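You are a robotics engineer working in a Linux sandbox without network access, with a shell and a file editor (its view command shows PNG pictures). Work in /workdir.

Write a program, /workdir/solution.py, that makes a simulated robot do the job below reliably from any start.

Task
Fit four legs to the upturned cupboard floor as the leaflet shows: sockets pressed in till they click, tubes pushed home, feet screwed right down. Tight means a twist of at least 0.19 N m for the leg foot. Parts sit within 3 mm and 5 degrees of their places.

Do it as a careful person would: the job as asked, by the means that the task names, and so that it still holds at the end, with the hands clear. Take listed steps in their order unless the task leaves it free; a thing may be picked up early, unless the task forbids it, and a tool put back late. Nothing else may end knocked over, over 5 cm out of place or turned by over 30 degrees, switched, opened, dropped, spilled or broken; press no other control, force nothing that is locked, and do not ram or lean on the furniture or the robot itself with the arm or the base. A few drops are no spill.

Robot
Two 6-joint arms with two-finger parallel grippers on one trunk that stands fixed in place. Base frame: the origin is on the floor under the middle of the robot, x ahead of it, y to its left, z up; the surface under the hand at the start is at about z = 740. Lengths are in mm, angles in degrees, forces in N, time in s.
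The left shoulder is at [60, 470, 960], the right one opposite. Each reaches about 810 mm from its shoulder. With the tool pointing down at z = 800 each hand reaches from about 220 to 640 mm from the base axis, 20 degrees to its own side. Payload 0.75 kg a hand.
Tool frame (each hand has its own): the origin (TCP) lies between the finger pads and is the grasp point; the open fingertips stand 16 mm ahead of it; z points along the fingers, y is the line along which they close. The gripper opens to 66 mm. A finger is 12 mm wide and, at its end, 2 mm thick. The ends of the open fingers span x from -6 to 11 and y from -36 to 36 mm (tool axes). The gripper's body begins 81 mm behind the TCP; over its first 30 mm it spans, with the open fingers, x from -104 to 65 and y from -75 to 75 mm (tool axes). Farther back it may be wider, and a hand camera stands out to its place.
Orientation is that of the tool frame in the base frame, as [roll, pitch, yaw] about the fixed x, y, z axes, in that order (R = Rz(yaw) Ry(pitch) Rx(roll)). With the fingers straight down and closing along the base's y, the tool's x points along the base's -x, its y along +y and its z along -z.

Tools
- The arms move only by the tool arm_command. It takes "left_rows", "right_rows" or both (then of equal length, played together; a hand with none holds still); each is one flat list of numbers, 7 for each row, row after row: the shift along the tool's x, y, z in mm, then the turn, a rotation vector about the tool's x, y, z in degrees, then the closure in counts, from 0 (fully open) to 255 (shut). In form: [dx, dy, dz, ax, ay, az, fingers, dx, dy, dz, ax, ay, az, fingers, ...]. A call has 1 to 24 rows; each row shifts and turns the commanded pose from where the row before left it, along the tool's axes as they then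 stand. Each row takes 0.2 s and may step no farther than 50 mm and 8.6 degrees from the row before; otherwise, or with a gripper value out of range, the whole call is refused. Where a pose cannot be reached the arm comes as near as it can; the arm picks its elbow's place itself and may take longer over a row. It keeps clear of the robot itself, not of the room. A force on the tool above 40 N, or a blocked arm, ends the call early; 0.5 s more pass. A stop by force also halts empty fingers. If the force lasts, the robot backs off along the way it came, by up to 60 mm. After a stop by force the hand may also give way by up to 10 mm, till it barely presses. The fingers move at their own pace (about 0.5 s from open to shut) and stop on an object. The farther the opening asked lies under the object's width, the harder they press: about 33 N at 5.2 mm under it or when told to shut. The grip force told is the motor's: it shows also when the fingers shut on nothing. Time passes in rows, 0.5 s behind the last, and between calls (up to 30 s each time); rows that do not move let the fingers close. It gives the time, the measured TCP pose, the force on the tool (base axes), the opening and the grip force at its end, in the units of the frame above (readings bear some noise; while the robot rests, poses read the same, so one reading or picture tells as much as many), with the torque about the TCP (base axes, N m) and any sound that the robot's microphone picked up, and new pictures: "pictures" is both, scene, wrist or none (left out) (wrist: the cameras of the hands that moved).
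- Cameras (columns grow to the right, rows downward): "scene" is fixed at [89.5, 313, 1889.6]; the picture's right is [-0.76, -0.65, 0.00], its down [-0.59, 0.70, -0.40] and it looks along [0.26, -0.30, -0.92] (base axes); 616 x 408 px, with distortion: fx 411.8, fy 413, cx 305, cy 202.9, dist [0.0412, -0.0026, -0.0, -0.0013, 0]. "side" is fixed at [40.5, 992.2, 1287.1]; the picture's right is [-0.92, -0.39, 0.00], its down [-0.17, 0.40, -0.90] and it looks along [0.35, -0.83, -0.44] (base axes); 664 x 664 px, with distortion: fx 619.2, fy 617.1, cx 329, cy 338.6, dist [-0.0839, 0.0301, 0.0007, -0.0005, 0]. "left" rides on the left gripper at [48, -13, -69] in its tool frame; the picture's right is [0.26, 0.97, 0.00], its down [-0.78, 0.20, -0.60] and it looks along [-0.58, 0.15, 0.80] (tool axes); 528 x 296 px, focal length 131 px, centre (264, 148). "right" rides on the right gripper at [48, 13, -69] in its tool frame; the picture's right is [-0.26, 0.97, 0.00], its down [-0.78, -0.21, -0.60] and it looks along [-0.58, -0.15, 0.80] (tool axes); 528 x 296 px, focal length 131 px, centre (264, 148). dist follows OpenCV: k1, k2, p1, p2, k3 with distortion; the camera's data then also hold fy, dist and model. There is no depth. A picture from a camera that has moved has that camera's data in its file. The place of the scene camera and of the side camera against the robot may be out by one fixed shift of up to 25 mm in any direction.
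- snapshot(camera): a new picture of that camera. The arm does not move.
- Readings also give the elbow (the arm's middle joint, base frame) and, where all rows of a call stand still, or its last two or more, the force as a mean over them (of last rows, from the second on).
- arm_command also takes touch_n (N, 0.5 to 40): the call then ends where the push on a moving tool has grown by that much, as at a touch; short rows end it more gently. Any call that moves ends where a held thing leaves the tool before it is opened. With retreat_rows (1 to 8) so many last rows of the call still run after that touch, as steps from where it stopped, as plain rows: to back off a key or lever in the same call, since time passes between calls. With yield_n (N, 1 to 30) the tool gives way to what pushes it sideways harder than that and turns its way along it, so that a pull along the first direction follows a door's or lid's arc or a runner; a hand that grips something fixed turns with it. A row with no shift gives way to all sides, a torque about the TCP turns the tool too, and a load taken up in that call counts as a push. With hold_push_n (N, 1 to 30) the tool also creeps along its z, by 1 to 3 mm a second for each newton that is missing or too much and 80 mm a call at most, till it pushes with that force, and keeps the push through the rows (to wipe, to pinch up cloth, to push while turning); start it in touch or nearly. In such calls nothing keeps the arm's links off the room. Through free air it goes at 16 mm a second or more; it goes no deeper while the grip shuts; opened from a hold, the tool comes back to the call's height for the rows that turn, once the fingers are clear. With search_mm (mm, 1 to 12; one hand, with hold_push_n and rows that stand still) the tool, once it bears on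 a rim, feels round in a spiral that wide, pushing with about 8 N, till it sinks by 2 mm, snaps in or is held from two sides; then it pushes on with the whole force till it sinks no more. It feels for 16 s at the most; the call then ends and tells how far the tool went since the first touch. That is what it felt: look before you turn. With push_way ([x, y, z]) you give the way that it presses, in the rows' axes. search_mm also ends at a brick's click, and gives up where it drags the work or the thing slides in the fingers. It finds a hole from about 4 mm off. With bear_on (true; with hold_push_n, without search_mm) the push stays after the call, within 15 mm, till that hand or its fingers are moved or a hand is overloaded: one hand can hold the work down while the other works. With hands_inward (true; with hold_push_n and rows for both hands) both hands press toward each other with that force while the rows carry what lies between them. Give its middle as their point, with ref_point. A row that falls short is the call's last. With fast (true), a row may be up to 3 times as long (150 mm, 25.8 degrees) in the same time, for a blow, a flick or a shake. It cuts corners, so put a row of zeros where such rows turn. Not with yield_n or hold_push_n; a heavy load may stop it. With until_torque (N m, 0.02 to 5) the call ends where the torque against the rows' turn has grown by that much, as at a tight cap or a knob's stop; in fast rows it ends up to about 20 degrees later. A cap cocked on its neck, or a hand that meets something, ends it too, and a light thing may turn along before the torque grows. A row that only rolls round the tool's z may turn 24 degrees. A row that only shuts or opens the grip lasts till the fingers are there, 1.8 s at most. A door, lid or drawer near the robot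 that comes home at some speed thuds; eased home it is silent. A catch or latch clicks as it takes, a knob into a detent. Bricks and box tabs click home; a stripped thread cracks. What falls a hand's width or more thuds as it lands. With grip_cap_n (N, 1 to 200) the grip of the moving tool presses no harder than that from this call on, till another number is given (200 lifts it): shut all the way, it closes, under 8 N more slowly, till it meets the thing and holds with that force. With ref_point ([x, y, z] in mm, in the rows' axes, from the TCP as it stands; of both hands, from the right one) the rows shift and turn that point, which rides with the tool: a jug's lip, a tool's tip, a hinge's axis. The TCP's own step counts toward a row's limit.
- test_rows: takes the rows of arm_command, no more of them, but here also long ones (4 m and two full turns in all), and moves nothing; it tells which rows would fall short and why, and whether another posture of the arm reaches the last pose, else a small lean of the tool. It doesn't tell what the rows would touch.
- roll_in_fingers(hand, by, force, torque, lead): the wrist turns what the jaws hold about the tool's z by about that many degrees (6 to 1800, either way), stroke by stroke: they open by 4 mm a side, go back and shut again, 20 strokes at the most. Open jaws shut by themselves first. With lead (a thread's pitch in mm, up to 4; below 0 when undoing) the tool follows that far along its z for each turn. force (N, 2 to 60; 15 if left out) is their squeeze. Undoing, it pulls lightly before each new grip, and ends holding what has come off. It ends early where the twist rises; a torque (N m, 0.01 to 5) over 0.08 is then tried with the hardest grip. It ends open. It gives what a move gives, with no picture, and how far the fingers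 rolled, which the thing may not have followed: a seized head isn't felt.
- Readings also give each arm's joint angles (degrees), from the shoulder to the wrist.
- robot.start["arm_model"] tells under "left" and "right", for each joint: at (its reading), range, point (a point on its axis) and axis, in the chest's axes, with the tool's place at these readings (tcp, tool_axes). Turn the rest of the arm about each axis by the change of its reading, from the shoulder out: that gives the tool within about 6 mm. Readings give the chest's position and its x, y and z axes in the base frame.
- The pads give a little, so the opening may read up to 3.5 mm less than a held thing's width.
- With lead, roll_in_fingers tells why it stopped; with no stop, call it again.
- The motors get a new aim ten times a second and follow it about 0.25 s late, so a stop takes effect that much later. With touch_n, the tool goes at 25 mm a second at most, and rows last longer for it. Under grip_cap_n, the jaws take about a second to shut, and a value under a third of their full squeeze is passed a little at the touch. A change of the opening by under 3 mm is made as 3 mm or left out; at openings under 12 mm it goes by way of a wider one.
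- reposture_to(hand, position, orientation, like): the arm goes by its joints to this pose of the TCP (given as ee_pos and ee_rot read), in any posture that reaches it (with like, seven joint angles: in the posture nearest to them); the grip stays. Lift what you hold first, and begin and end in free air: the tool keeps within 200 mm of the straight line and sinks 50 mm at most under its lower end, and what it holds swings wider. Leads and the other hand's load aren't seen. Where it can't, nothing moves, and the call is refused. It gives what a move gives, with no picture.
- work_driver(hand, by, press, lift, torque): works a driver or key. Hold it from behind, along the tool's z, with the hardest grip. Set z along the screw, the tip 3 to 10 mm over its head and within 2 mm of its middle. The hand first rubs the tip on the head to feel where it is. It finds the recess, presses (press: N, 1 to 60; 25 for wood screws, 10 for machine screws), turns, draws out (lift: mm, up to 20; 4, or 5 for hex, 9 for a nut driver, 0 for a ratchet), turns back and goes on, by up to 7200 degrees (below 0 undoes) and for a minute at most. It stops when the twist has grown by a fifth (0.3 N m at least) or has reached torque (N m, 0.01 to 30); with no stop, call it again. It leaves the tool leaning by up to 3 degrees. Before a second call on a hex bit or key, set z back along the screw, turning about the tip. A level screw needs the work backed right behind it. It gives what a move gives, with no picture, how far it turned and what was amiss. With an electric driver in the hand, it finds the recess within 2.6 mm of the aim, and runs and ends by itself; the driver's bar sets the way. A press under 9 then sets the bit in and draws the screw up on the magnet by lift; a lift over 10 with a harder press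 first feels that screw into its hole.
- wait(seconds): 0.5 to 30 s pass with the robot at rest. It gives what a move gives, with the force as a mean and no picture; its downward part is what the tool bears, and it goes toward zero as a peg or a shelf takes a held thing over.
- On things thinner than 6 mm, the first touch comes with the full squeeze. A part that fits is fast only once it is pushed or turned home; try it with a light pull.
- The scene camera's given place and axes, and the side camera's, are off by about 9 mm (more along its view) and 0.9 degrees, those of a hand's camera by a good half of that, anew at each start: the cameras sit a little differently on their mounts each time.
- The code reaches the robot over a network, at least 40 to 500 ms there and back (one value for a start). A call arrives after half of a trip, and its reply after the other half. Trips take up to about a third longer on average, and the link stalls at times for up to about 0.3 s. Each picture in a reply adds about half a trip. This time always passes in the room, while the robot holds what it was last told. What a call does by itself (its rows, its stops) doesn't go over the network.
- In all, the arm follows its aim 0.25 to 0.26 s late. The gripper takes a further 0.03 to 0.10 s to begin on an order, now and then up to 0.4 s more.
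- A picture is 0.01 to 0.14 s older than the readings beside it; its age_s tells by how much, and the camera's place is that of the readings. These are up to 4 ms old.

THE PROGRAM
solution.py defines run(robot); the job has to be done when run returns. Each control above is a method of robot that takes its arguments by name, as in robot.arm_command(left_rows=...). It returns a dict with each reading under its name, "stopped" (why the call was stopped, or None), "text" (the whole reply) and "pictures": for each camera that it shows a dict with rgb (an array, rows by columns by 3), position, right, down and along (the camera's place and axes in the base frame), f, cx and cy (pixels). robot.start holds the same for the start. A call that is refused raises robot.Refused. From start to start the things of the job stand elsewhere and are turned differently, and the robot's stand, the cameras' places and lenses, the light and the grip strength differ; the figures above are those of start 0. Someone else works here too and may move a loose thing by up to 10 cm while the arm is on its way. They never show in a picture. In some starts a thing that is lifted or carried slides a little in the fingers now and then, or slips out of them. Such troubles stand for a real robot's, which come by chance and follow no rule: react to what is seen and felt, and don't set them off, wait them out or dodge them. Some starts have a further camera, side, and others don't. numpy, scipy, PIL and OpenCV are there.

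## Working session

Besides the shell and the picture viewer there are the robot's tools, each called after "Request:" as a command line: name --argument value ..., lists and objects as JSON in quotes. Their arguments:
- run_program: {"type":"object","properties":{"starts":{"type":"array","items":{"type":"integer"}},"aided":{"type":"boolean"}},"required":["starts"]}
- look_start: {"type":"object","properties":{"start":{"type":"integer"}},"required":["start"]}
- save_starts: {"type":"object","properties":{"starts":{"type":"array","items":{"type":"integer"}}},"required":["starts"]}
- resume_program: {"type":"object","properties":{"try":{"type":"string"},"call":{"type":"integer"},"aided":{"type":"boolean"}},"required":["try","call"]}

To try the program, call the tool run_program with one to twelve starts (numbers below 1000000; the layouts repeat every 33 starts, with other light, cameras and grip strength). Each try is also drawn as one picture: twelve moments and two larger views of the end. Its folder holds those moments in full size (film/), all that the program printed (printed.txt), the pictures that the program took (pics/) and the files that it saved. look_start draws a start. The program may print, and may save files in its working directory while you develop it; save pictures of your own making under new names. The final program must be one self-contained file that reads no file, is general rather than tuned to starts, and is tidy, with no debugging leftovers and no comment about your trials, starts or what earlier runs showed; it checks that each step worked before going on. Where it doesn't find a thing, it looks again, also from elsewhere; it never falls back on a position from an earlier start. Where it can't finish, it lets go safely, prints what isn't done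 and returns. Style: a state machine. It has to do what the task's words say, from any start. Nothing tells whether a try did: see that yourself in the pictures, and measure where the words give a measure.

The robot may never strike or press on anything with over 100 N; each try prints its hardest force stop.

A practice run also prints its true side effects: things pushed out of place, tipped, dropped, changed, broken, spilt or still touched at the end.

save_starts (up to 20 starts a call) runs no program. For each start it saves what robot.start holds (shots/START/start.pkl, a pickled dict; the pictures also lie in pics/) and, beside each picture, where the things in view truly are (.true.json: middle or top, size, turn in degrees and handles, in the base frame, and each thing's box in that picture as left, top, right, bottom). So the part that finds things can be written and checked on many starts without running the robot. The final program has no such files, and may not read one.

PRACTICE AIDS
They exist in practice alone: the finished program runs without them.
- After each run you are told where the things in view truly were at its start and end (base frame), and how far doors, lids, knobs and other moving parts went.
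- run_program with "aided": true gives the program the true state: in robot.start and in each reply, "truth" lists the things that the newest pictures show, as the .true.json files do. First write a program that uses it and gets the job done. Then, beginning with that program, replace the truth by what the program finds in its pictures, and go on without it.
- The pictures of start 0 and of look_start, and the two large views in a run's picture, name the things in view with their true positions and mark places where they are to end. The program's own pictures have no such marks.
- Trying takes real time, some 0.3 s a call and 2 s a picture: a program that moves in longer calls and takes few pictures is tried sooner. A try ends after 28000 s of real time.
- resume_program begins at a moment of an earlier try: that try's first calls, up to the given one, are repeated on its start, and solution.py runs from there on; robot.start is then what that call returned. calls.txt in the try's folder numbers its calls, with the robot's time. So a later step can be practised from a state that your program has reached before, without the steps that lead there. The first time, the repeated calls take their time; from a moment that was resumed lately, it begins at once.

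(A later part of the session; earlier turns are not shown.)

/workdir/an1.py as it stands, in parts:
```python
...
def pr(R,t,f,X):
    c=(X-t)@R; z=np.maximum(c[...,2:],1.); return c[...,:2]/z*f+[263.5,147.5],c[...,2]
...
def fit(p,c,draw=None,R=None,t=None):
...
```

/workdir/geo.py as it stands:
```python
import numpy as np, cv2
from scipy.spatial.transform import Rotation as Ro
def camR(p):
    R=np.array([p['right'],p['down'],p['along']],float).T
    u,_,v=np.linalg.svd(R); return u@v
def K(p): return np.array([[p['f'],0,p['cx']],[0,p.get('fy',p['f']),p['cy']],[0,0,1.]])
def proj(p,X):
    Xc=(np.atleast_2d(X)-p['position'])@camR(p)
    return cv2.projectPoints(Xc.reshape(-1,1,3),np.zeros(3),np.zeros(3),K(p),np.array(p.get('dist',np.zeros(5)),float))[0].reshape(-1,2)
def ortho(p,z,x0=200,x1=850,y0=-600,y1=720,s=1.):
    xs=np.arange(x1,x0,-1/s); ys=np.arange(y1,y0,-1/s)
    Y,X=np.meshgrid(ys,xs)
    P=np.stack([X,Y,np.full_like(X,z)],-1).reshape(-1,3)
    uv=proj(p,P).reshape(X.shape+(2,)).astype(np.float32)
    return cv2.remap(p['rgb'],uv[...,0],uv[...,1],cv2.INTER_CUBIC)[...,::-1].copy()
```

View /workdir/v/a.png

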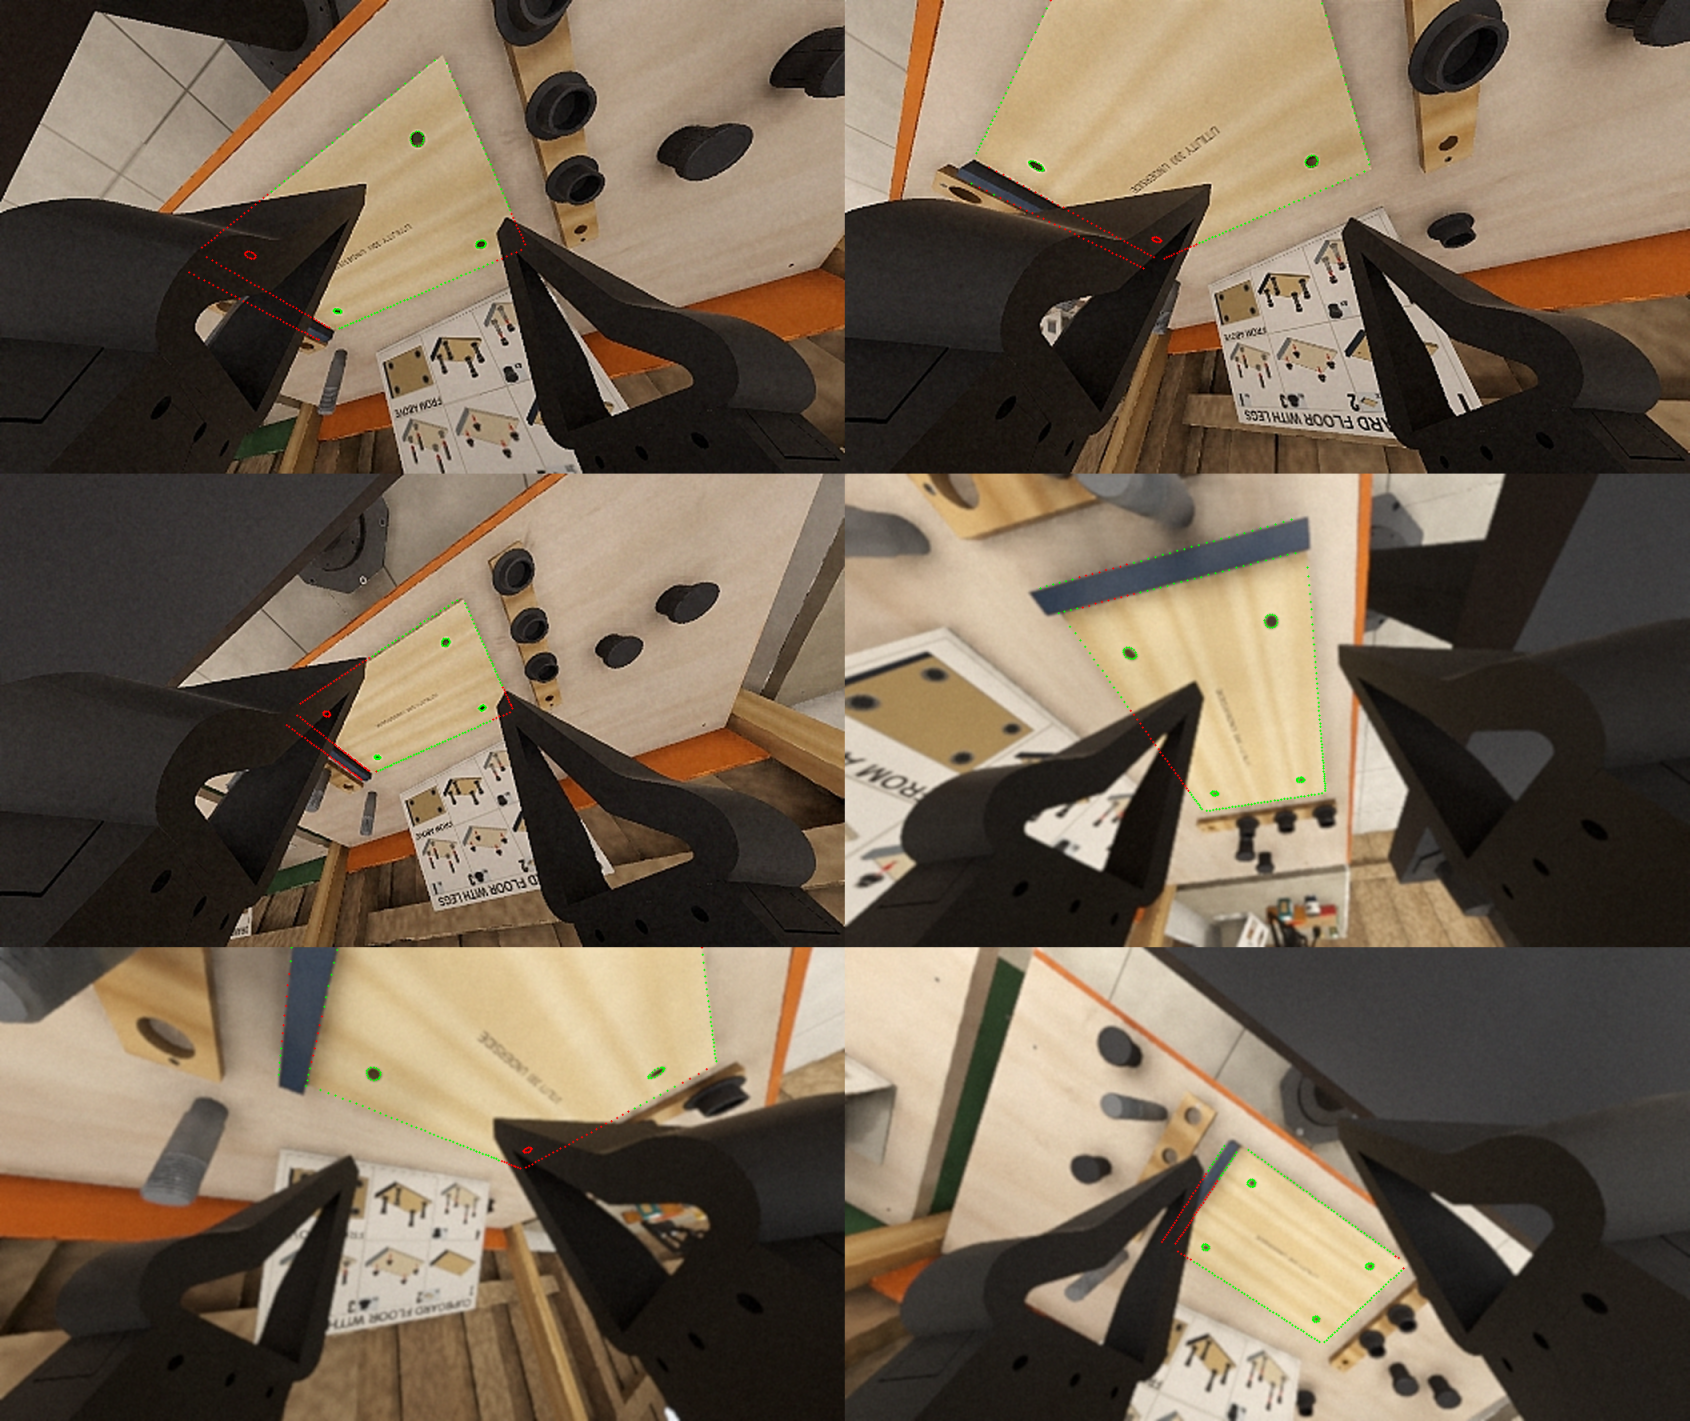

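```bash
cd /workdir; cat > kin.py <<'E'
import numpy as np
from scipy.spatial.transform import Rotation as Ro
def rot(rpy): return Ro.from_euler('xyz',rpy,degrees=True).as_matrix()
def rv(w): return Ro.from_rotvec(w,degrees=True).as_matrix()
J=[0,1,3,4,5,6]
class Kin:
    def __init__(s,m):
        s.q0=np.array(m['at'])[J]; s.P=np.array(m['point'])[J]+[0,0,960]; s.A=np.array(m['axis'])[J]; s.A/=np.linalg.norm(s.A,axis=1)[:,None]
        s.p=np.array(m['tcp'])+[0,0,960]; u,_,v=np.linalg.svd(np.array(m['tool_axes']).T); s.R=u@v
    def fk(s,q,full=False):
        R=np.eye(3); t=np.zeros(3); P=[];A=[]
        for i in range(6):
            P.append(R@s.P[i]+t); A.append(R@s.A[i])
            D=rv(s.A[i]*(q[i]-s.q0[i])); t=t+R@(s.P[i]-D@s.P[i]); R=R@D
        return (R@s.p+t,R@s.R)+((np.array(P),np.array(A)) if full else ())
E
cat > an2.py <<'E'
from an1 import *; from kin import *
s,L=pickle.load(open('runs/003_start0/log.pkl','rb'))
D={'left':[],'right':[]}
for i,(h,tag,pc,Rc,r) in enumerate(L):
    if tag!='cal': continue
    p=r['pictures'][h]; R,t,inf=fit(p,[460,59]); D[h].append((r,p,R,t,inf))
pickle.dump((s,D),open('cal0.pkl','wb'))
for h in D:
    k=Kin(s['arm_model'][h])
    for r,p,R,t,inf in D[h]:
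        q=np.array(r[h+'_joint angles'])[J]; pp,RR=k.fk(q); Rt=rot(r[h+'_ee_rot'])
        print(h,pp-r[h+'_ee_pos'],Ro.from_matrix(RR@Rt.T).as_rotvec(degrees=True),Rt.T@(p['position']-r[h+'_ee_pos']),Ro.from_matrix(Rt.T@camR(p)).as_rotvec(degrees=True),p['age_s'])
E
python3 an2.py
cat > an3.py <<'E'
from an1 import *; from kin import *
s,D=pickle.load(open('cal0.pkl','rb'))
for h in D:
    k=Kin(s['arm_model'][h]); r,p=D[h][0][:2]; Rt=rot(r[h+'_ee_rot']); tc=Rt.T@(p['position']-r[h+'_ee_pos']); Rc=Rt.T@camR(p)
    for mode in (0,1,2,3):
        def cam(x,r):
            q=np.array(r[h+'_joint angles'])[J]; p0,R0,P,A=k.fk(q,1); dq=x[:6].copy()
            g=np.array([0,0,-1.]); 
            if mode in(1,3):
                com=[P[5]*.5+p0*.5]; tq=np.array([A[i]@np.cross(com[0]-P[i],g) for i in range(6)])/300
                dq=dq+x[12:18]*tq
            if mode>=2:
                F=np.array(r[h+'_wrist_force']);M=np.array(r[h+'_moment']); tq=np.array([A[i]@(np.cross(p0-P[i],F)/1000+M) for i in range(6)]); dq=dq+x[18:24]*np.tanh(tq/np.array([.5,.5,.5,.2,.2,.05]))
            p1,R1=k.fk(q+dq); Rr=rot(r[h+'_ee_rot']); R1=R1@R0.T@Rr; p1=p1-p0+r[h+'_ee_pos']
            return R1@rv(x[6:9])@Rc,p1+R1@(tc+x[9:12])
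        def res(x):
            o=[]
            for r,p,R,t,inf in D[h]:
                R1,t1=cam(x,r); o.append(((pr(R1,t1,p['f']*(1+x[24]/100),inf['X']+np.r_[x[25:27],0])[0]-inf['q'])*inf['nn']).sum(1))
            return np.concatenate(o+[x*.3])
        so=least_squares(res,np.zeros(27),loss='soft_l1',f_scale=.5); x=so.x
        print(h,mode,'cost %.0f'%so.cost,'med %.3f'%np.median(abs(so.fun)),'dq',x[:6],'cam',x[6:12],'g',x[12:18],'bl',x[18:24],x[24:])
        E=[]
        for r,p,R,t,inf in D[h]:
            R1,t1=cam(x,r); E.append(np.r_[Ro.from_matrix(R@R1.T).as_rotvec(degrees=True),t-t1])
        print('   rms',np.std(E,0))
E
python3 an3.py
```

```text
left [-0.34 -0.17 -0.06] [-0.02  0.05  0.03] [ 48.03 -12.44 -69.36] [-31.07 -24.08  72.38] 0.031
left [-0.42 -0.28  0.38] [-0.02 -0.01 -0.04] [ 47.98 -13.08 -69.43] [-31.22 -24.11  72.38] 0.032
left [-0.   -0.48  0.27] [-0.03 -0.08 -0.07] [ 47.86 -12.93 -69.44] [-31.26 -24.03  72.39] 0.043
left [-0.02 -0.35  0.17] [ 0.07  0.02 -0.05] [ 47.61 -12.79 -69.47] [-31.22 -23.97  72.45] 0.034
left [ 0.41 -0.14  0.38] [-0.01 -0.08  0.03] [ 47.82 -12.48 -69.15] [-31.07 -24.    72.37] 0.041
left [ 0.21 -0.45 -0.27] [-0.01  0.04 -0.01] [ 47.74 -12.68 -69.34] [-31.11 -24.07  72.35] 0.051
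left [ 0.38 -0.05  0.73] [ 0.02 -0.13 -0.09] [ 47.95 -12.59 -69.59] [-31.18 -24.08  72.42] 0.053
left [ 0.45  0.39 -0.08] [0.01 0.04 0.04] [ 47.91 -12.45 -69.45] [-31.14 -24.04  72.39] 0.031
left [ 0.08  0.25 -0.59] [0.03 0.07 0.06] [ 47.83 -12.69 -68.96] [-31.17 -24.05  72.35] 0.042
left [ 0.74 -0.09  0.5 ] [-0.12 -0.12 -0.06] [ 47.9  -12.48 -69.08] [-31.17 -24.14  72.35] 0.044
left [ 0.16 -0.02  0.06] [-0.07 -0.01  0.05] [ 47.85 -12.8  -69.23] [-31.21 -24.09  72.34] 0.045
left [ 0.19  0.21 -0.07] [-0.02 -0.02  0.06] [ 47.84 -12.58 -69.22] [-31.19 -24.14  72.33] 0.023
left [0.17 0.11 0.26] [-0.02 -0.01  0.1 ] [ 48.   -12.84 -69.31] [-31.14 -24.08  72.36] 0.034
left [ 0.    0.47 -0.34] [ 0.09  0.07 -0.01] [ 47.93 -12.61 -69.4 ] [-31.14 -24.1   72.43] 0.035
right [0.29 0.24 0.16] [ 0.03 -0.02 -0.03] [ 47.38  13.78 -69.41] [-25.6  -33.49 100.74] 0.022
right [ 0.03 -0.12 -0.08] [ 0.02 -0.05 -0.03] [ 47.01  13.22 -69.08] [-25.58 -33.46 100.68] 0.033
right [ 0.09 -0.31 -0.26] [-0.    0.09 -0.01] [ 46.89  12.11 -69.46] [-25.6  -33.31 100.8 ] 0.024
right [ 0.28 -0.38 -0.16] [-0.01 -0.04  0.  ] [ 47.33  11.87 -69.56] [-25.61 -33.31 100.77] 0.035
right [ 0.   -0.32 -0.06] [-0.03  0.09 -0.1 ] [ 48.14  13.54 -69.46] [-25.69 -33.52 100.76] 0.032
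right [0.25 0.03 0.65] [ 0.03 -0.02  0.04] [ 46.61  12.96 -69.68] [-25.5  -33.38 100.73] 0.042
right [-0.18  0.27 -0.26] [-0.03  0.06  0.05] [ 46.94  13.05 -69.46] [-25.53 -33.36 100.67] 0.02
right [-0.19 -0.22  0.13] [-0.03  0.04 -0.03] [ 46.96  12.95 -69.03] [-25.57 -33.39 100.74] 0.022
right [0.21 0.02 0.71] [ 0.08 -0.01  0.  ] [ 47.06  13.13 -69.32] [-25.57 -33.33 100.71] 0.033
right [0.21 0.22 0.48] [ 0.04 -0.12 -0.03] [ 46.76  13.1  -69.26] [-25.56 -33.45 100.75] 0.044
right [-0.28  0.05  0.34] [0.01 0.05 0.01] [ 47.14  13.11 -69.43] [-25.52 -33.36 100.76] 0.046
right [0.   0.31 0.2 ] [0.04 0.05 0.01] [ 46.64  12.85 -69.74] [-25.56 -33.4  100.77] 0.024
right [ 0.12 -0.31  0.02] [ 0.   -0.05  0.02] [ 47.23  13.11 -69.44] [-25.59 -33.48 100.76] 0.025
right [0.15 0.17 0.27] [ 0.07 -0.02 -0.02] [ 47.07  12.98 -69.5 ] [-25.58 -33.4  100.73] 0.036
left 0 cost 89 med 0.197 dq [ 0.5  -0.13  0.63 -1.77 -1.02 -0.23] cam [-0.67  0.24  1.11  0.75 -7.03 -1.77] g [-0.  0.  0.  0. -0.  0.] bl [-0. -0. -0. -0.  0. -0.] [ 0.21 -0.01  0.77]
   rms [0.12 0.29 0.1  1.16 1.09 1.64]
left 1 cost 85 med 0.197 dq [ 0.48 -0.08  1.14 -1.78 -1.   -0.01] cam [-0.64  0.27  1.33  0.39 -6.64 -2.02] g [ 0.    0.03 -0.57  0.61  0.23 -0.  ] bl [-0.  0.  0.  0.  0. -0.] [-0.11 -0.03  1.19]
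   rms [0.12 0.29 0.1  1.18 1.02 1.65]
left 2 cost 87 med 0.193 dq [ 0.51 -0.08  0.56 -1.74 -0.97  0.23] cam [-0.68  0.23  1.61  0.82 -6.6  -1.78] g [-0. -0. -0.  0. -0.  0.] bl [-0.02 -0.   -0.02  0.01  0.04  0.04] [ 0.15 -0.06  0.49]
   rms [0.12 0.29 0.11 1.19 1.08 1.64]
left 3 cost 84 med 0.194 dq [ 0.49 -0.18  1.12 -1.75 -0.97  0.34] cam [-0.65  0.27  1.71  0.42 -6.36 -1.59] g [-0.    0.06 -0.55  0.8   0.37 -0.  ] bl [-0.02  0.   -0.02  0.01  0.04  0.04] [-0.11 -0.19  0.92]
   rms [0.13 0.3  0.1  1.24 1.07 1.69]
right 0 cost 95 med 0.216 dq [-0.59 -0.01  0.19  1.48  1.66 -2.92] cam [-0.33  0.58 -1.42 -2.42 -2.94 -4.69] g [-0.  0. -0.  0.  0. -0.] bl [-0. -0. -0. -0. -0. -0.] [-0.13 -6.43  1.07]
   rms [0.14 0.22 0.13 1.41 0.85 0.81]
right 1 cost 93 med 0.213 dq [-0.57  0.24 -0.48  1.51  1.68 -2.98] cam [-0.33  0.57 -1.33 -2.45 -2.9  -5.67] g [-0.   -0.06  0.58 -1.17 -0.87 -0.  ] bl [-0. -0.  0. -0.  0.  0.] [-0.17 -6.62  1.3 ]
   rms [0.14 0.22 0.14 1.42 0.8  0.75]
right 2 cost 92 med 0.210 dq [-0.56  0.04  0.14  1.48  1.68 -2.8 ] cam [-0.32  0.59 -1.51 -2.47 -2.88 -4.74] g [ 0. -0.  0.  0. -0. -0.] bl [-0.   -0.03  0.02 -0.03 -0.01  0.02] [-0.24 -6.67  1.22]
   rms [0.14 0.21 0.14 1.41 0.85 0.83]
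right 3 cost 90 med 0.204 dq [-0.57  0.19 -0.55  1.51  1.7  -2.96] cam [-0.31  0.6  -1.36 -2.62 -2.72 -5.59] g [ 0.   -0.03  0.64 -0.51 -0.91 -0.  ] bl [-0.02 -0.03  0.03 -0.02 -0.01  0.02] [-0.26 -6.76  1.3 ]
   rms [0.14 0.21 0.15 1.44 0.82 0.76]
```

```bash
cd /workdir; cat >> kin.py <<'E'
def jac(k,q):
    p,R,P,A=k.fk(q,1); return np.vstack([np.cross(A,p-P).T,A.T])
def ik(k,p,R,q):
    q=np.array(q,float)
    for i in range(30):
        p1,R1=k.fk(q); e=np.r_[p-p1,Ro.from_matrix(R@R1.T).as_rotvec()]
        q+=np.degrees(np.linalg.solve(jac(k,q),e))
        if abs(e).max()<1e-5: break
    return q
E
python3 -c "
from kin import *; import pickle
np.set_printoptions(precision=2,suppress=True,linewidth=200,sign=' ',floatmode='fixed')
s,L=pickle.load(open('runs/003_start0/log.pkl','rb'))
E={'left':[],'right':[]};last={}
for i,(h,tag,pc,Rc,r) in enumerate(L):
    k=Kin(s['arm_model'][h]); q=ik(k,np.array(r[h+'_ee_pos']),rot(r[h+'_ee_rot']),np.array(r[h+'_joint angles'])[J]); qc=ik(k,pc,Rc,q)
    tq=jac(k,q).T@np.r_[np.array(r[h+'_wrist_force'])/1000,r[h+'_moment']]
    if h in last and (i>30 or i<16): print(i,h[0],tag[:4],'mv',(q-last[h]).round(1),'e',qc-q,'tq',tq)
    last[h]=q; E[h].append(np.r_[qc-q,tq])
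for h in E:
    e=np.array(E[h]); print([np.polyfit(e[:,j],e[:,6+j],1) for j in range(6)])
" | cut -c1-200
```

```text
1 l zero mv [-0.00 -0.00  0.10 -0.00 -0.00 -0.00] e [ 0.01 -0.07  0.10 -0.10  0.15 -0.01] tq [-0.09 -1.05 -1.56 -0.06 -0.84  0.05]
2 l zero mv [ 0.00  0.00  0.00  0.00  0.00  0.00] e [ 0.01 -0.07  0.10 -0.10  0.15 -0.01] tq [ 0.28 -1.11 -1.41  0.06 -0.66  0.03]
4 l  mv [-21.70 -11.30  40.10   0.10 -29.60 -21.50] e [ 0.07 -0.60  0.10 -0.34  0.12  0.17] tq [ 0.27  0.13 -2.46  0.15 -1.75  0.08]
5 l zero mv [-0.00 -0.00  0.00  0.00 -0.00 -0.00] e [ 0.07 -0.58  0.05 -0.34  0.15  0.17] tq [ 0.40 -0.12 -2.78  0.22 -1.85  0.09]
6 l zero mv [-0.00 -0.00  0.00 -0.00 -0.00 -0.00] e [ 0.08 -0.57  0.04 -0.34  0.15  0.18] tq [ 0.41 -0.07 -2.64  0.27 -1.78  0.10]
7 l step mv [-0.10 -0.00 -0.00 -0.00  0.00 -0.10] e [ 0.02 -0.27 -0.37 -0.34  0.25  0.12] tq [ 0.37  0.76 -0.00  0.21 -0.45  0.11]
8 l step mv [-0.20 -0.10  0.10  0.10  0.10 -0.20] e [-0.00  0.08 -0.86 -0.40  0.32  0.12] tq [ 0.17  1.21  1.16  0.11  0.15  0.08]
9 l step mv [-0.20  0.00 -0.50  0.00  0.30 -0.20] e [-0.02  0.32 -0.82 -0.41  0.17  0.10] tq [ 0.21  1.16  2.14  0.07  0.87  0.05]
10 l step mv [ 0.00 -0.00 -0.40 -0.10 -0.00 -0.10] e [-0.20  0.62 -0.82 -0.31  0.31 -0.01] tq [ 0.41  0.59  2.69  0.17  1.58  0.05]
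11 l step mv [-0.10 -0.00  0.00  0.10 -0.10  0.00] e [ 0.03  0.38 -0.44 -0.39  0.24  0.14] tq [-0.28 -0.26 -0.16 -0.13  0.07  0.04]
12 l step mv [ 0.00  0.10 -0.10 -0.00  0.00  0.00] e [ 0.20  0.05  0.04 -0.39  0.08  0.31] tq [-0.04 -0.40 -1.68 -0.08 -0.96 -0.06]
13 l step mv [ 0.00 -0.00  0.30  0.00 -0.20  0.00] e [ 0.35 -0.19  0.19 -0.39  0.17  0.46] tq [-0.23 -0.66 -2.18 -0.18 -1.18 -0.07]
14 l step mv [ 0.10  0.00  0.50 -0.00 -0.10  0.00] e [ 0.42 -0.47  0.11 -0.35  0.12  0.62] tq [-0.32 -0.10 -2.83 -0.24 -1.92 -0.11]
15 l step mv [ 0.00 -0.00  0.30 -0.00 -0.10  0.00] e [ 0.20 -0.66  0.13 -0.33  0.15  0.40] tq [ 0.02  0.00 -2.84 -0.02 -1.98 -0.05]
31 l cal mv [-1.90  0.00  5.30  0.10 -4.50 -1.80] e [ 0.02 -0.69  0.17 -0.42  0.19  0.07] tq [-0.09  0.17 -2.95  0.04 -2.06  0.12]
32 l cal mv [ -0.00  -0.10   0.10   0.10   0.20 -45.00] e [ 0.07 -0.55  0.06 -0.59  0.02  0.08] tq [-0.11  0.01 -2.17  0.06 -1.46  0.10]
33 l cal mv [ -0.00  -0.00   0.00  -0.10  -0.10 -45.20] e [ 0.08 -0.51  0.03 -0.57  0.13  0.29] tq [ 0.31  0.12 -1.21  0.17 -0.94  0.08]
34 l cal mv [  0.00  -0.10   0.10  -0.20  -0.10 -44.20] e [ 0.08 -0.45 -0.04 -0.39  0.15 -0.48] tq [-0.16  0.69 -0.42  0.08 -0.70  0.13]
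35 l cal mv [ -0.00  -0.00  -0.00   0.20   0.10 178.80] e [ 0.09 -0.40 -0.02 -0.49  0.05  0.67] tq [ 0.10  1.22  0.81 -0.01 -0.08 -0.10]
36 l cal mv [ -6.40  12.60 -20.30   0.00   7.30 -95.90] e [-0.10  0.70 -0.93 -0.57  0.41 -0.06] tq [ 0.16  1.07  3.28  0.12  2.00  0.12]
37 l cal mv [ -1.70  -7.40  14.40   5.10 -20.40  -3.90] e [-0.03 -0.83  0.26 -0.94 -0.29  0.05] tq [ 0.14  0.24 -2.97  0.14 -2.02  0.05]
38 l cal mv [ -1.70  -6.40  13.60  10.50 -20.70 -10.40] e [-0.21 -0.84  0.36 -1.10 -0.48  0.45] tq [-0.11  0.28 -2.96  0.23 -1.69  0.06]
39 l cal mv [ 20.10   4.40   7.20 -20.50 -15.30  35.00] e [ 0.12  0.75  0.15 -0.52 -0.08  0.36] tq [-0.67 -1.34 -1.17 -0.12 -0.30 -0.02]
40 l cal mv [  0.00   7.30 -16.90   3.60  29.90  -3.60] e [-0.40  0.82 -0.87  0.10  0.44 -0.36] tq [ 0.05  0.95  3.05  0.01  1.63 -0.01]
41 l cal mv [ -0.30  -7.00 -15.00   0.30  23.80  -0.60] e [-0.06 -0.66 -0.85 -0.05  0.21 -0.06] tq [ 0.15  1.71  1.10  0.10 -0.05  0.11]
42 l cal mv [  0.20 -21.40  16.20   0.70  13.80   0.20] e [ 0.61 -0.58  0.44 -0.29  0.26  0.53] tq [-0.36 -0.12 -2.52 -0.29 -1.70 -0.03]
43 l cal mv [  0.10  11.90 -12.70   0.80  20.50   0.10] e [-0.11  0.63 -0.60  0.02  0.37 -0.01] tq [-0.08  0.58  2.50 -0.09  1.13  0.03]
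44 l cal mv [-10.00   5.60  12.60  -0.70 -38.60  -9.80] e [-0.13  0.15  0.86 -0.43 -0.15 -0.38] tq [ 0.31 -0.84 -0.70  0.17 -0.03  0.09]
45 l abov mv [-13.80 -17.10  23.80   0.50  -5.70  29.90] e [-0.07 -0.47  0.08 -0.94  0.21  0.95] tq [ 0.14 -0.21 -2.30  0.03 -1.28 -0.08]
46 l sock mv [  0.00  12.00   7.50   0.20 -20.40  -0.10] e [-0.12 -0.15  0.74 -1.16  0.08  1.03] tq [ 0.43 -1.05 -1.04  0.13 -0.11 -0.05]
47 l abov mv [ -0.10 -11.90  -6.80  -0.10  20.20   0.30] e [-0.07 -0.60 -0.66 -1.06  0.36  0.72] tq [-0.10  1.45  1.23 -0.02 -0.11 -0.01]
48 l sock mv [-13.00  42.40 -42.40  -2.20 -44.80 -20.60] e [-0.22  0.00 -0.73 -1.42 -0.34  0.32] tq [-0.56  0.12  2.51  0.03  1.42  0.08]
49 l sock mv [-0.30 11.20 -9.20  1.00 -2.00 -1.20] e [-0.51  0.23 -0.91 -1.18 -0.50 -0.11] tq [ 0.64 -0.25  2.38  0.07  1.43  0.01]
50 l sock mv [ -0.10 -11.50   7.10  -0.10   4.70   0.00] e [ 0.20 -1.51  0.37 -1.99 -0.32  1.20] tq [-0.50  0.93 -2.16 -0.11 -1.41 -0.05]
51 l foot mv [-23.60 -30.30  50.10  70.30 -18.00 -73.30] e [-0.47 -1.17  0.15  1.10 -0.74 -1.76] tq [ 0.70  0.67 -1.97  0.11 -0.05  0.06]
52 l foot mv [ -0.10   0.00   0.40  15.80  -0.00 -15.70] e [   0.09    9.13    4.41  266.53  -17.40 -267.17] tq [-0.01  0.36 -1.49  0.07 -0.06  0.04]
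53 l foot mv [-0.10 -0.10  0.20  1.20  0.20 -1.00] e [   0.23   -9.41   -1.84  283.23    7.40 -283.66] tq [ 0.05  0.82 -1.74 -0.05 -0.07 -0.09]
54 l park mv [ 0.00 -0.30  0.10 -5.60 -0.20  5.60] e [   17.11   -24.11   -18.70 -2061.44   -90.24  2067.02] tq [ 0.18  0.50 -1.92  0.00 -0.03 -0.04]
55 r cal mv [ 23.00  42.00 -35.10  -0.30  -6.50  22.90] e [ 0.02  0.40 -0.34  0.14 -0.08 -0.01] tq [-0.25  1.04  3.47 -0.06  2.38 -0.05]
56 r cal mv [ -0.00   0.50  -0.70   0.00   0.50 -44.80] e [ 0.03 -0.09  0.36  0.07 -0.58 -0.18] tq [-0.12  1.00  3.18 -0.05  2.15  0.06]
57 r cal mv [  0.10   0.00   0.10  -0.20  -0.60 -44.70] e [-0.02 -0.12  0.29  0.24  0.02 -0.46] tq [-0.24 -0.77 -1.13 -0.09 -0.56  0.09]
58 r cal mv [ -0.00   0.00  -0.10   0.00   0.10 -45.10] e [ 0.00 -0.18  0.36  0.21 -0.11 -0.33] tq [-0.64 -0.83 -1.33 -0.23 -0.69  0.07]
59 r cal mv [  0.00  -0.00   0.10  -0.10   0.20 179.60] e [-0.01 -0.15  0.29  0.39 -0.28  0.02] tq [-0.28  0.30  1.46 -0.11  1.15 -0.11]
60 r cal mv [ -6.80  17.20 -30.90   0.10  13.80 -96.60] e [-0.25  0.18 -0.34  0.20 -0.04 -0.43] tq [ 0.48  2.77  4.36  0.22  3.48  0.10]
61 r cal mv [ -0.10 -13.40  27.60   0.30 -28.30  -0.10] e [-0.25 -1.43  0.69  0.37 -0.26 -0.58] tq [-0.23 -0.76 -3.81 -0.03 -2.87  0.06]
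62 r cal mv [ -0.20  -8.80  18.60   0.90 -24.50  -0.90] e [-0.24 -1.34  0.79  0.32 -0.74 -0.53] tq [-0.33  0.30 -2.97  0.01 -1.99  0.07]
63 r cal mv [ 15.90   7.90  -1.10 -14.40  -6.00  25.30] e [-0.17  0.21 -0.03  0.71 -0.90 -0.36] tq [-0.03  0.42  2.56  0.15  1.58 -0.00]
64 r cal mv [ -1.70  11.50 -25.70  10.60  32.50  -9.50] e [-0.18  0.14 -0.33  0.47 -0.02 -0.56] tq [ 0.18  1.21  3.66  0.10  2.78  0.07]
65 r cal mv [  0.00   1.40 -29.70   0.20  28.20  -1.10] e [-0.20 -0.15  0.21  0.47 -0.26 -0.54] tq [ 0.08  2.13  3.48  0.09  3.40  0.08]
66 r cal mv [  2.70 -28.90  40.20   2.10  -1.10   2.90] e [ 0.07 -1.08  0.82  0.57 -0.31 -0.09] tq [-0.26 -0.57 -3.26 -0.20 -2.44 -0.06]
67 r cal mv [ -1.60  16.80 -26.20   5.50  28.30  -0.10] e [-0.38 -0.52  1.14  0.46 -0.73  0.03] tq [ 0.03  0.97  3.02 -0.15  2.52 -0.09]
68 r cal mv [ -8.20  -2.50  26.20  -5.20 -42.50  -9.70] e [-0.08 -1.25  1.23  0.23 -0.71 -0.32] tq [-0.28 -0.29 -2.83  0.01 -2.24  0.10]
69 r tube mv [-20.30 -28.70  39.40   0.20 -11.10  24.00] e [-0.05 -0.79  0.47  0.03 -0.04  0.45] tq [-0.18 -0.33 -2.93 -0.22 -1.76 -0.11]
70 r tube mv [ -0.00   3.80   6.20   0.10 -11.00   0.00] e [-0.02  0.44  0.36 -0.05 -0.08  0.41] tq [ 0.20 -0.93 -1.07 -0.02 -0.21 -0.07]
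71 r tube mv [ 0.00 -3.90 -4.90  0.00 10.60  0.10] e [-0.05 -0.66 -0.80 -0.07  0.34  0.29] tq [ 0.06  1.51  1.16 -0.07 -0.06 -0.09]
72 r tube mv [ -7.10  25.60 -28.30  -5.40 -42.50 -22.50] e [-0.17  0.38 -0.77  0.19 -0.32 -0.74] tq [-0.12  0.05  2.56  0.04  1.59  0.02]
73 r tube mv [-0.20  8.40 -2.80 -0.30 -5.50 -0.10] e [-0.34  0.42 -0.71 -0.11 -0.51 -0.15] tq [-0.17 -0.21  2.23  0.00  1.39 -0.01]
74 r tube mv [ 0.00 -8.40 -0.90  1.10 10.40 -0.80] e [ 0.03 -1.39 -0.08  0.10 -0.43 -0.63] tq [ 0.21  3.01  2.11  0.08  0.62  0.03]
75 r park mv [-19.60 -46.60  33.60   5.40  55.80  -2.80] e [ 0.65 -0.04  0.16 -0.89  0.03  0.39] tq [ 0.28 -0.10 -1.98  0.29 -1.30  0.06]
[array([ 0.00,  0.01]), array([-0.01,  0.26]), array([-0.04, -0.53]), array([-0.00, -0.01]), array([-0.00, -0.39]), array([-0.00,  0.01])]
[array([ 0.09, -0.06]), array([-0.03,  0.43]), array([-2.50,  0.83]), array([-0.14,  0.02]), array([-0.72,  0.16]), array([-0.14, -0.02])]
```

```bash
cd /workdir; cat > ex_core.py <<'E'
import numpy as np, pickle, time, os
from scipy.spatial.transform import Rotation as Ro
np.set_printoptions(precision=2,suppress=True,linewidth=200,sign=' ',floatmode='fixed')
def rot(rpy): return Ro.from_euler('xyz',rpy,degrees=True).as_matrix()
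def rv(w): return Ro.from_rotvec(w,degrees=True).as_matrix()
def lg(R): return Ro.from_matrix(R).as_rotvec(degrees=True)
def Rz(a): c,s=np.cos(np.radians(a)),np.sin(np.radians(a)); return np.array([[c,-s,0],[s,c,0],[0,0,1.]])
def Ry(a): c,s=np.cos(np.radians(a)),np.sin(np.radians(a)); return np.array([[c,0,s],[0,1.,0],[-s,0,c]])
def down(az=0,lean=0): return Rz(az)@Ry(180-lean)
L1,L2,L3,OFF=305.85,300.0,199.72,11.27
def fk(S,q,full=False):
    A=Rz(q[0]); e=S+A@Ry(q[1]+OFF)[:,2]*L1; B=A@Ry(q[1]+q[2]); w=e+B[:,2]*L2; C=B@Rz(q[3]); R=C@Ry(q[4])@Rz(q[5]); p=w+R[:,2]*L3
    if full: return p,R,np.array([S,S,e,w,w,w]),np.array([[0,0,1],A[:,1],A[:,1],B[:,2],C[:,1],R[:,2]])
    return p,R
def ik(S,p,R):
    w=p-R[:,2]*L3-S; a=np.degrees(np.arctan2(w[1],w[0])); d=np.linalg.norm(w)
    b=np.degrees(np.arccos(np.clip((d*d-L1*L1-L2*L2)/(2*L1*L2),-1,1)))
    u=np.degrees(np.arctan2(np.hypot(*w[:2]),w[2])-np.arctan2(L2*np.sin(np.radians(b)),L1+L2*np.cos(np.radians(b))))
    M=(Rz(a)@Ry(u+b)).T@R
    return np.array([a,u-OFF,b+OFF,*np.degrees([np.arctan2(M[1,2],M[0,2]),np.arccos(M[2,2]),np.arctan2(M[2,1],-M[2,0])])])
def torques(S,q,F,M):
    p,R,P,A=fk(S,q,1); t=np.array([A[i]@(np.cross(P[3]-P[i],F)/1000+M) for i in range(6)]); return t
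LOG=[]
class Arm:
    def __init__(s,robot,h):
        s.robot=robot; s.h=h; s.S=np.array([60,470 if h=='left' else -470,960.]); s.read(robot.start); s.cmd=(s.p,s.R); s.g=0
        s.dq=np.array([-.5,-.13,.63,1.77,-1.02,.23]) if h=='left' else np.array([-.59,0,.19,1.48,1.66,-2.92]); s.sh=np.array([0,-.8,0]) if h=='left' else np.array([6.4,-1,0])
    def read(s,r):
        s.r=r; h=s.h; s.p=np.array(r[h+'_ee_pos']); s.R=rot(r[h+'_ee_rot']); s.q=ik(s.S,s.p,s.R); s.F=np.array(r.get(h+'_mean force',r[h+'_wrist_force'])); s.M=np.array(r[h+'_moment'])
    def true(s): return fk(s.S+s.sh,s.q+s.dq)
    def tik(s,p,R): return ik(s.S+s.sh,np.array(p,float),R)-s.dq
    def note(s,r,tag):
        s.read(r); LOG.append((s.h,tag,s.cmd[0].copy(),s.cmd[1].copy(),r)); p,R=s.true()
        print(len(LOG),s.h[0],tag,'t%.0f'%r['time'],'P',p.round(1),'z',np.degrees(R[:2,2]),'e',ik(s.S,*s.cmd)-s.q,'F',s.F,'M',s.M,'gap',r[s.h+'_finger_gap'],r['stopped'] or '',
              [l for l in r['text'].split('\n') if not l.startswith(('left_','right_','chest','time','left joints','right joints','truth','stopped'))] or '')
        return r
    def rows(s,poses,tag='',still=1,**kw):
        rows=[]
        for p,R in poses:
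            p0,R0=s.cmd; rows.append([*(R0.T@(p-p0)),*lg(R0.T@R),s.g]); s.cmd=(p,R)
        rows+=[[0]*6+[s.g]]*still
        while len(rows)>24:
            s.robot.arm_command(**{s.h+'_rows':[float(x) for x in np.ravel(rows[:24])]}); rows=rows[24:]; LOG.append(None)
        return s.note(s.robot.arm_command(**{s.h+'_rows':[float(x) for x in np.ravel(rows)]},**kw),tag)
    def goq(s,q,tag='',step=35,**kw):
        q0=ik(s.S,*s.cmd); n=1
        while True:
            P=[fk(s.S,q0+(q-q0)*i/n) for i in range(n+1)]
            if all(np.linalg.norm(a[0]-b[0])<step and np.linalg.norm(lg(a[1].T@b[1]))<8.4 for a,b in zip(P,P[1:])): break
            n+=1
        return s.rows(P[1:],tag,**kw)
    def go(s,p,R,tag='',**kw): return s.goq(s.tik(p,R),tag,**kw)
    def line(s,d,tag='',step=20,**kw):
        p,R=s.cmd; d=np.array(d,float); n=int(np.ceil(np.linalg.norm(d)/step)) or 1
        return s.rows([(p+d*(i+1)/n,R) for i in range(n)],tag,**kw)
    def grip(s,g,tag='grip',**kw):
        s.g=g; return s.rows([],tag,still=2,**kw)
    def repost(s,p,R):
        s.cmd=fk(s.S,s.tik(p,R))
        return s.note(s.robot.reposture_to(hand=s.h,position=[float(x) for x in s.cmd[0]],orientation=[float(x) for x in Ro.from_matrix(s.cmd[1]).as_euler('xyz',degrees=True)]),'repost')
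    def exact(s,p,R,n=2,**kw):
        qt=s.tik(p,R); up=s.tik(np.array(p)+[0,0,15],R)-qt+np.array([1.,0,0,1,0,1]); qc=qt.copy()
        for i in range(n+1):
            s.goq(qc+up,'up',still=0) if i==0 else None
            s.rows([fk(s.S,qc+up*k) for k in (.5,1,1,.6,.3,.1,0)],'exact',**(kw if i==n else {})); qc=qc+qt-s.q
def save(robot): pickle.dump((robot.start,LOG),open('log.pkl','wb'))
E
cat ex_core.py > solution.py; cat >> solution.py <<'E'
def run(robot):
    try: main(robot)
    finally: save(robot)
def main(robot):
    a=Arm(robot,'left'); b=Arm(robot,'right'); rng=np.random.default_rng(0)
    b.repost([330,-400,1050],down(20))
    a.repost([400,160,900],down(-45)); a.grip(255)
    q0=ik(a.S,*a.cmd)
    for i in range(14): a.goq(q0+rng.uniform(-1.5,1.5,6),'rnd',still=4)
    a.goq(q0,'rnd',still=4)
    for d in (60,-120,60): a.goq(ik(a.S,*a.cmd)+[0,0,0,0,0,d],'roll',still=3)
    a.exact([400,160,780],down(-45))
    for i in range(7): a.line([0,0,-8],'press',step=3,still=3)
    a.line([0,0,80],'lift',still=3)
    a.exact([400,160,780],down(-45),n=1)
    a.line([0,0,-30],'touch',step=3,touch_n=6); a.rows([],'after',still=3)
    a.rows([],'hold',still=20,hold_push_n=25); a.rows([],'after',still=3)
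    a.line([0,0,30],'lift',still=3); a.line([0,0,30],'lift',still=3)
    a.repost([400,160,850],down(-45))
    a.exact([400,160,780],down(-45),n=1)
    for i in range(3): a.line([0,0,-30],'hard',step=10,still=2)
    a.rows([],'after',still=3)
    a.line([0,0,30],'lift',still=3); a.line([0,0,60],'lift',still=3)
    a.repost([400,160,900],down(-45))
    a.go([460,300,850],down(-20),'side'); a.exact([460,290,764],down(-20),n=1)
    a.line([0,-45,0],'push',step=5,still=2,pictures='both'); a.line([0,15,60],'back',pictures='both')
E
```

```text
(no output)
```

Request:
run_program --starts '[0]'

```text
start 0: the program ran to its end; ended at 111 s after 59 calls; force stops 4, the hardest at 48 N; side effects: none; picture: runs/004_start0/film.png
truly, at the start (base frame, mm): leg tube middle [370.0, -288.0, 800.0], turned -32.0 degrees; leg tube middle [438.0, -185.0, 800.0], turned 93.0 degrees; leg tube middle [513.0, -230.0, 800.0], turned -90.0 degrees; leg tube middle [687.0, -216.0, 800.0], turned 116.0 degrees; leg socket middle [337.0, 345.0, 763.0], turned -90.0 degrees; leg foot middle [551.0, 469.0, 760.0], turned -7.0 degrees; leg socket middle [425.0, 345.0, 763.0], turned -90.0 degrees; leg foot middle [520.0, 565.0, 760.0], turned -49.0 degrees; leg socket middle [513.0, 345.0, 763.0], turned -90.0 degrees; leg foot middle [315.0, -378.0, 760.0], turned 99.0 degrees; leg socket middle [758.0, 349.0, 760.0], turned 98.0 degrees; leg foot middle [531.0, -339.0, 760.0], turned -80.0 degrees; cupboard floor panel middle [460.0, 59.0, 758.0], turned -90.0 degrees
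truly, at the end (base frame, mm): leg tube middle [370.0, -288.0, 800.0], turned -32.0 degrees; leg tube middle [438.0, -185.0, 800.0], turned 93.0 degrees; leg tube middle [513.0, -230.0, 800.0], turned -90.0 degrees; leg tube middle [687.0, -216.0, 800.0], turned 116.0 degrees; leg socket middle [337.0, 345.0, 763.0], turned -90.0 degrees; leg foot middle [551.0, 469.0, 760.0], turned -7.0 degrees; leg socket middle [425.0, 345.0, 763.0], turned -90.0 degrees; leg foot middle [520.0, 565.0, 760.0], turned -49.0 degrees; leg socket middle [513.0, 345.0, 763.0], turned -90.0 degrees; leg foot middle [315.0, -378.0, 760.0], turned 99.0 degrees; leg socket middle [758.0, 349.0, 760.0], turned 98.0 degrees; leg foot middle [531.0, -339.0, 760.0], turned -80.0 degrees; cupboard floor panel middle [463.0, 44.0, 758.0], turned -91.0 degrees; leaflet middle [800.0, 78.0, 873.0], turned -82.0 degrees
.03] gap 0.0 stopped in row 5 (left hand): the force on the tool passed its limit at 44 N (the readings are from after the stop); the commanded pose is now the measured one ['stops so far: 3, the hardest at 44 N']
49 l hard t92 P [ 403.00  156.70  773.90] z [ 0.98 -1.25] e [-0.29 10.57 -1.35 -0.20 -8.38  0.16] F [ 1.60 -2.40  0.20] M [ 0.10  0.01  0.04] gap 0.0 stopped in row 4 (left hand): the force on the tool passed its limit at 48 N (the readings are from after the stop); the commanded pose is now the measured one ['stops so far: 4, the hardest at 48 N']
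50 l after t93 P [ 403.00  156.70  773.90] z [ 0.98 -1.25] e [-0.29 10.57 -1.35 -0.20 -8.38  0.16] F [ 1.27 -1.79 -0.15] M [ 0.07  0.02  0.03] gap 0.0  ['stops so far: 4, the hardest at 48 N']
51 l lift t95 P [ 399.30  160.70  792.80] z [ 0.08 -0.30] e [-0.32  8.79 -0.38 -0.21 -8.88 -0.06] F [-0.20  0.62 -4.84] M [-0.07 -0.05 -0.04] gap 0.0  ['stops so far: 4, the hardest at 48 N']
52 l lift t97 P [ 400.60  160.70  853.10] z [ 0.04 -0.20] e [ -0.40   7.26   2.59  -0.04 -10.41  -0.01] F [ 0.34  0.42 -4.82] M [-0.10 -0.04 -0.08] gap 0.0  ['stops so far: 4, the hardest at 48 N']
53 l repost t98 P [ 395.50  165.90  880.40] z [-1.99  1.87] e [-0.15 -1.88 -0.98 -0.05  0.13  0.33] F [ 0.30  0.20 -3.60] M [-0.06 -0.04  0.03] gap 0.0  ['stops so far: 4, the hardest at 48 N']
54 l side t100 P [ 456.70  298.50  837.40] z [-1.68  0.88] e [ 0.42 -1.94  0.47 -0.16 -0.42  0.37] F [ 7.40 -3.00 -2.70] M [ 0.02  0.09 -0.09] gap 0.0  ['stops so far: 4, the hardest at 48 N']
55 l up t101 P [ 461.00  298.10  777.40] z [ 0.05  0.71] e [ 0.28  0.01 -0.43  0.10  0.18  0.18] F [ 1.60 -0.40  2.60] M [-0.01  0.06 -0.04] gap 0.0  ['stops so far: 4, the hardest at 48 N']
56 l exact t103 P [ 456.80  294.60  759.50] z [-0.88  0.46] e [-0.35 -0.40 -0.38 -0.09 -0.21 -0.32] F [-3.20  1.80  2.50] M [ 0.02  0.08 -0.14] gap 0.0  ['stops so far: 4, the hardest at 48 N']
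57 l exact t106 P [ 458.80  288.20  763.30] z [-0.08 -0.03] e [-0.10 -0.47 -0.42 -0.00 -0.16 -0.06] F [-4.30  1.20  3.30] M [ 0.00 -0.03 -0.07] gap 0.0  ['stops so far: 4, the hardest at 48 N']
58 l push t108 P [ 464.40  261.50  765.00] z [-0.02  0.77] e [-2.11  0.14 -1.16 -0.84 -0.47  0.07] F [-8.23 11.83  9.28] M [-0.08 -0.09 -0.05] gap 0.0  ['stops so far: 4, the hardest at 48 N']
59 l back t110 P [ 456.00  256.30  814.20] z [-0.68  0.62] e [ 0.42 -1.43 -0.61 -0.08  0.08  0.50] F [ 5.90 -3.80 -3.40] M [ 0.01 -0.07  0.04] gap 0.0  ['stops so far: 4, the hardest at 48 N']
```

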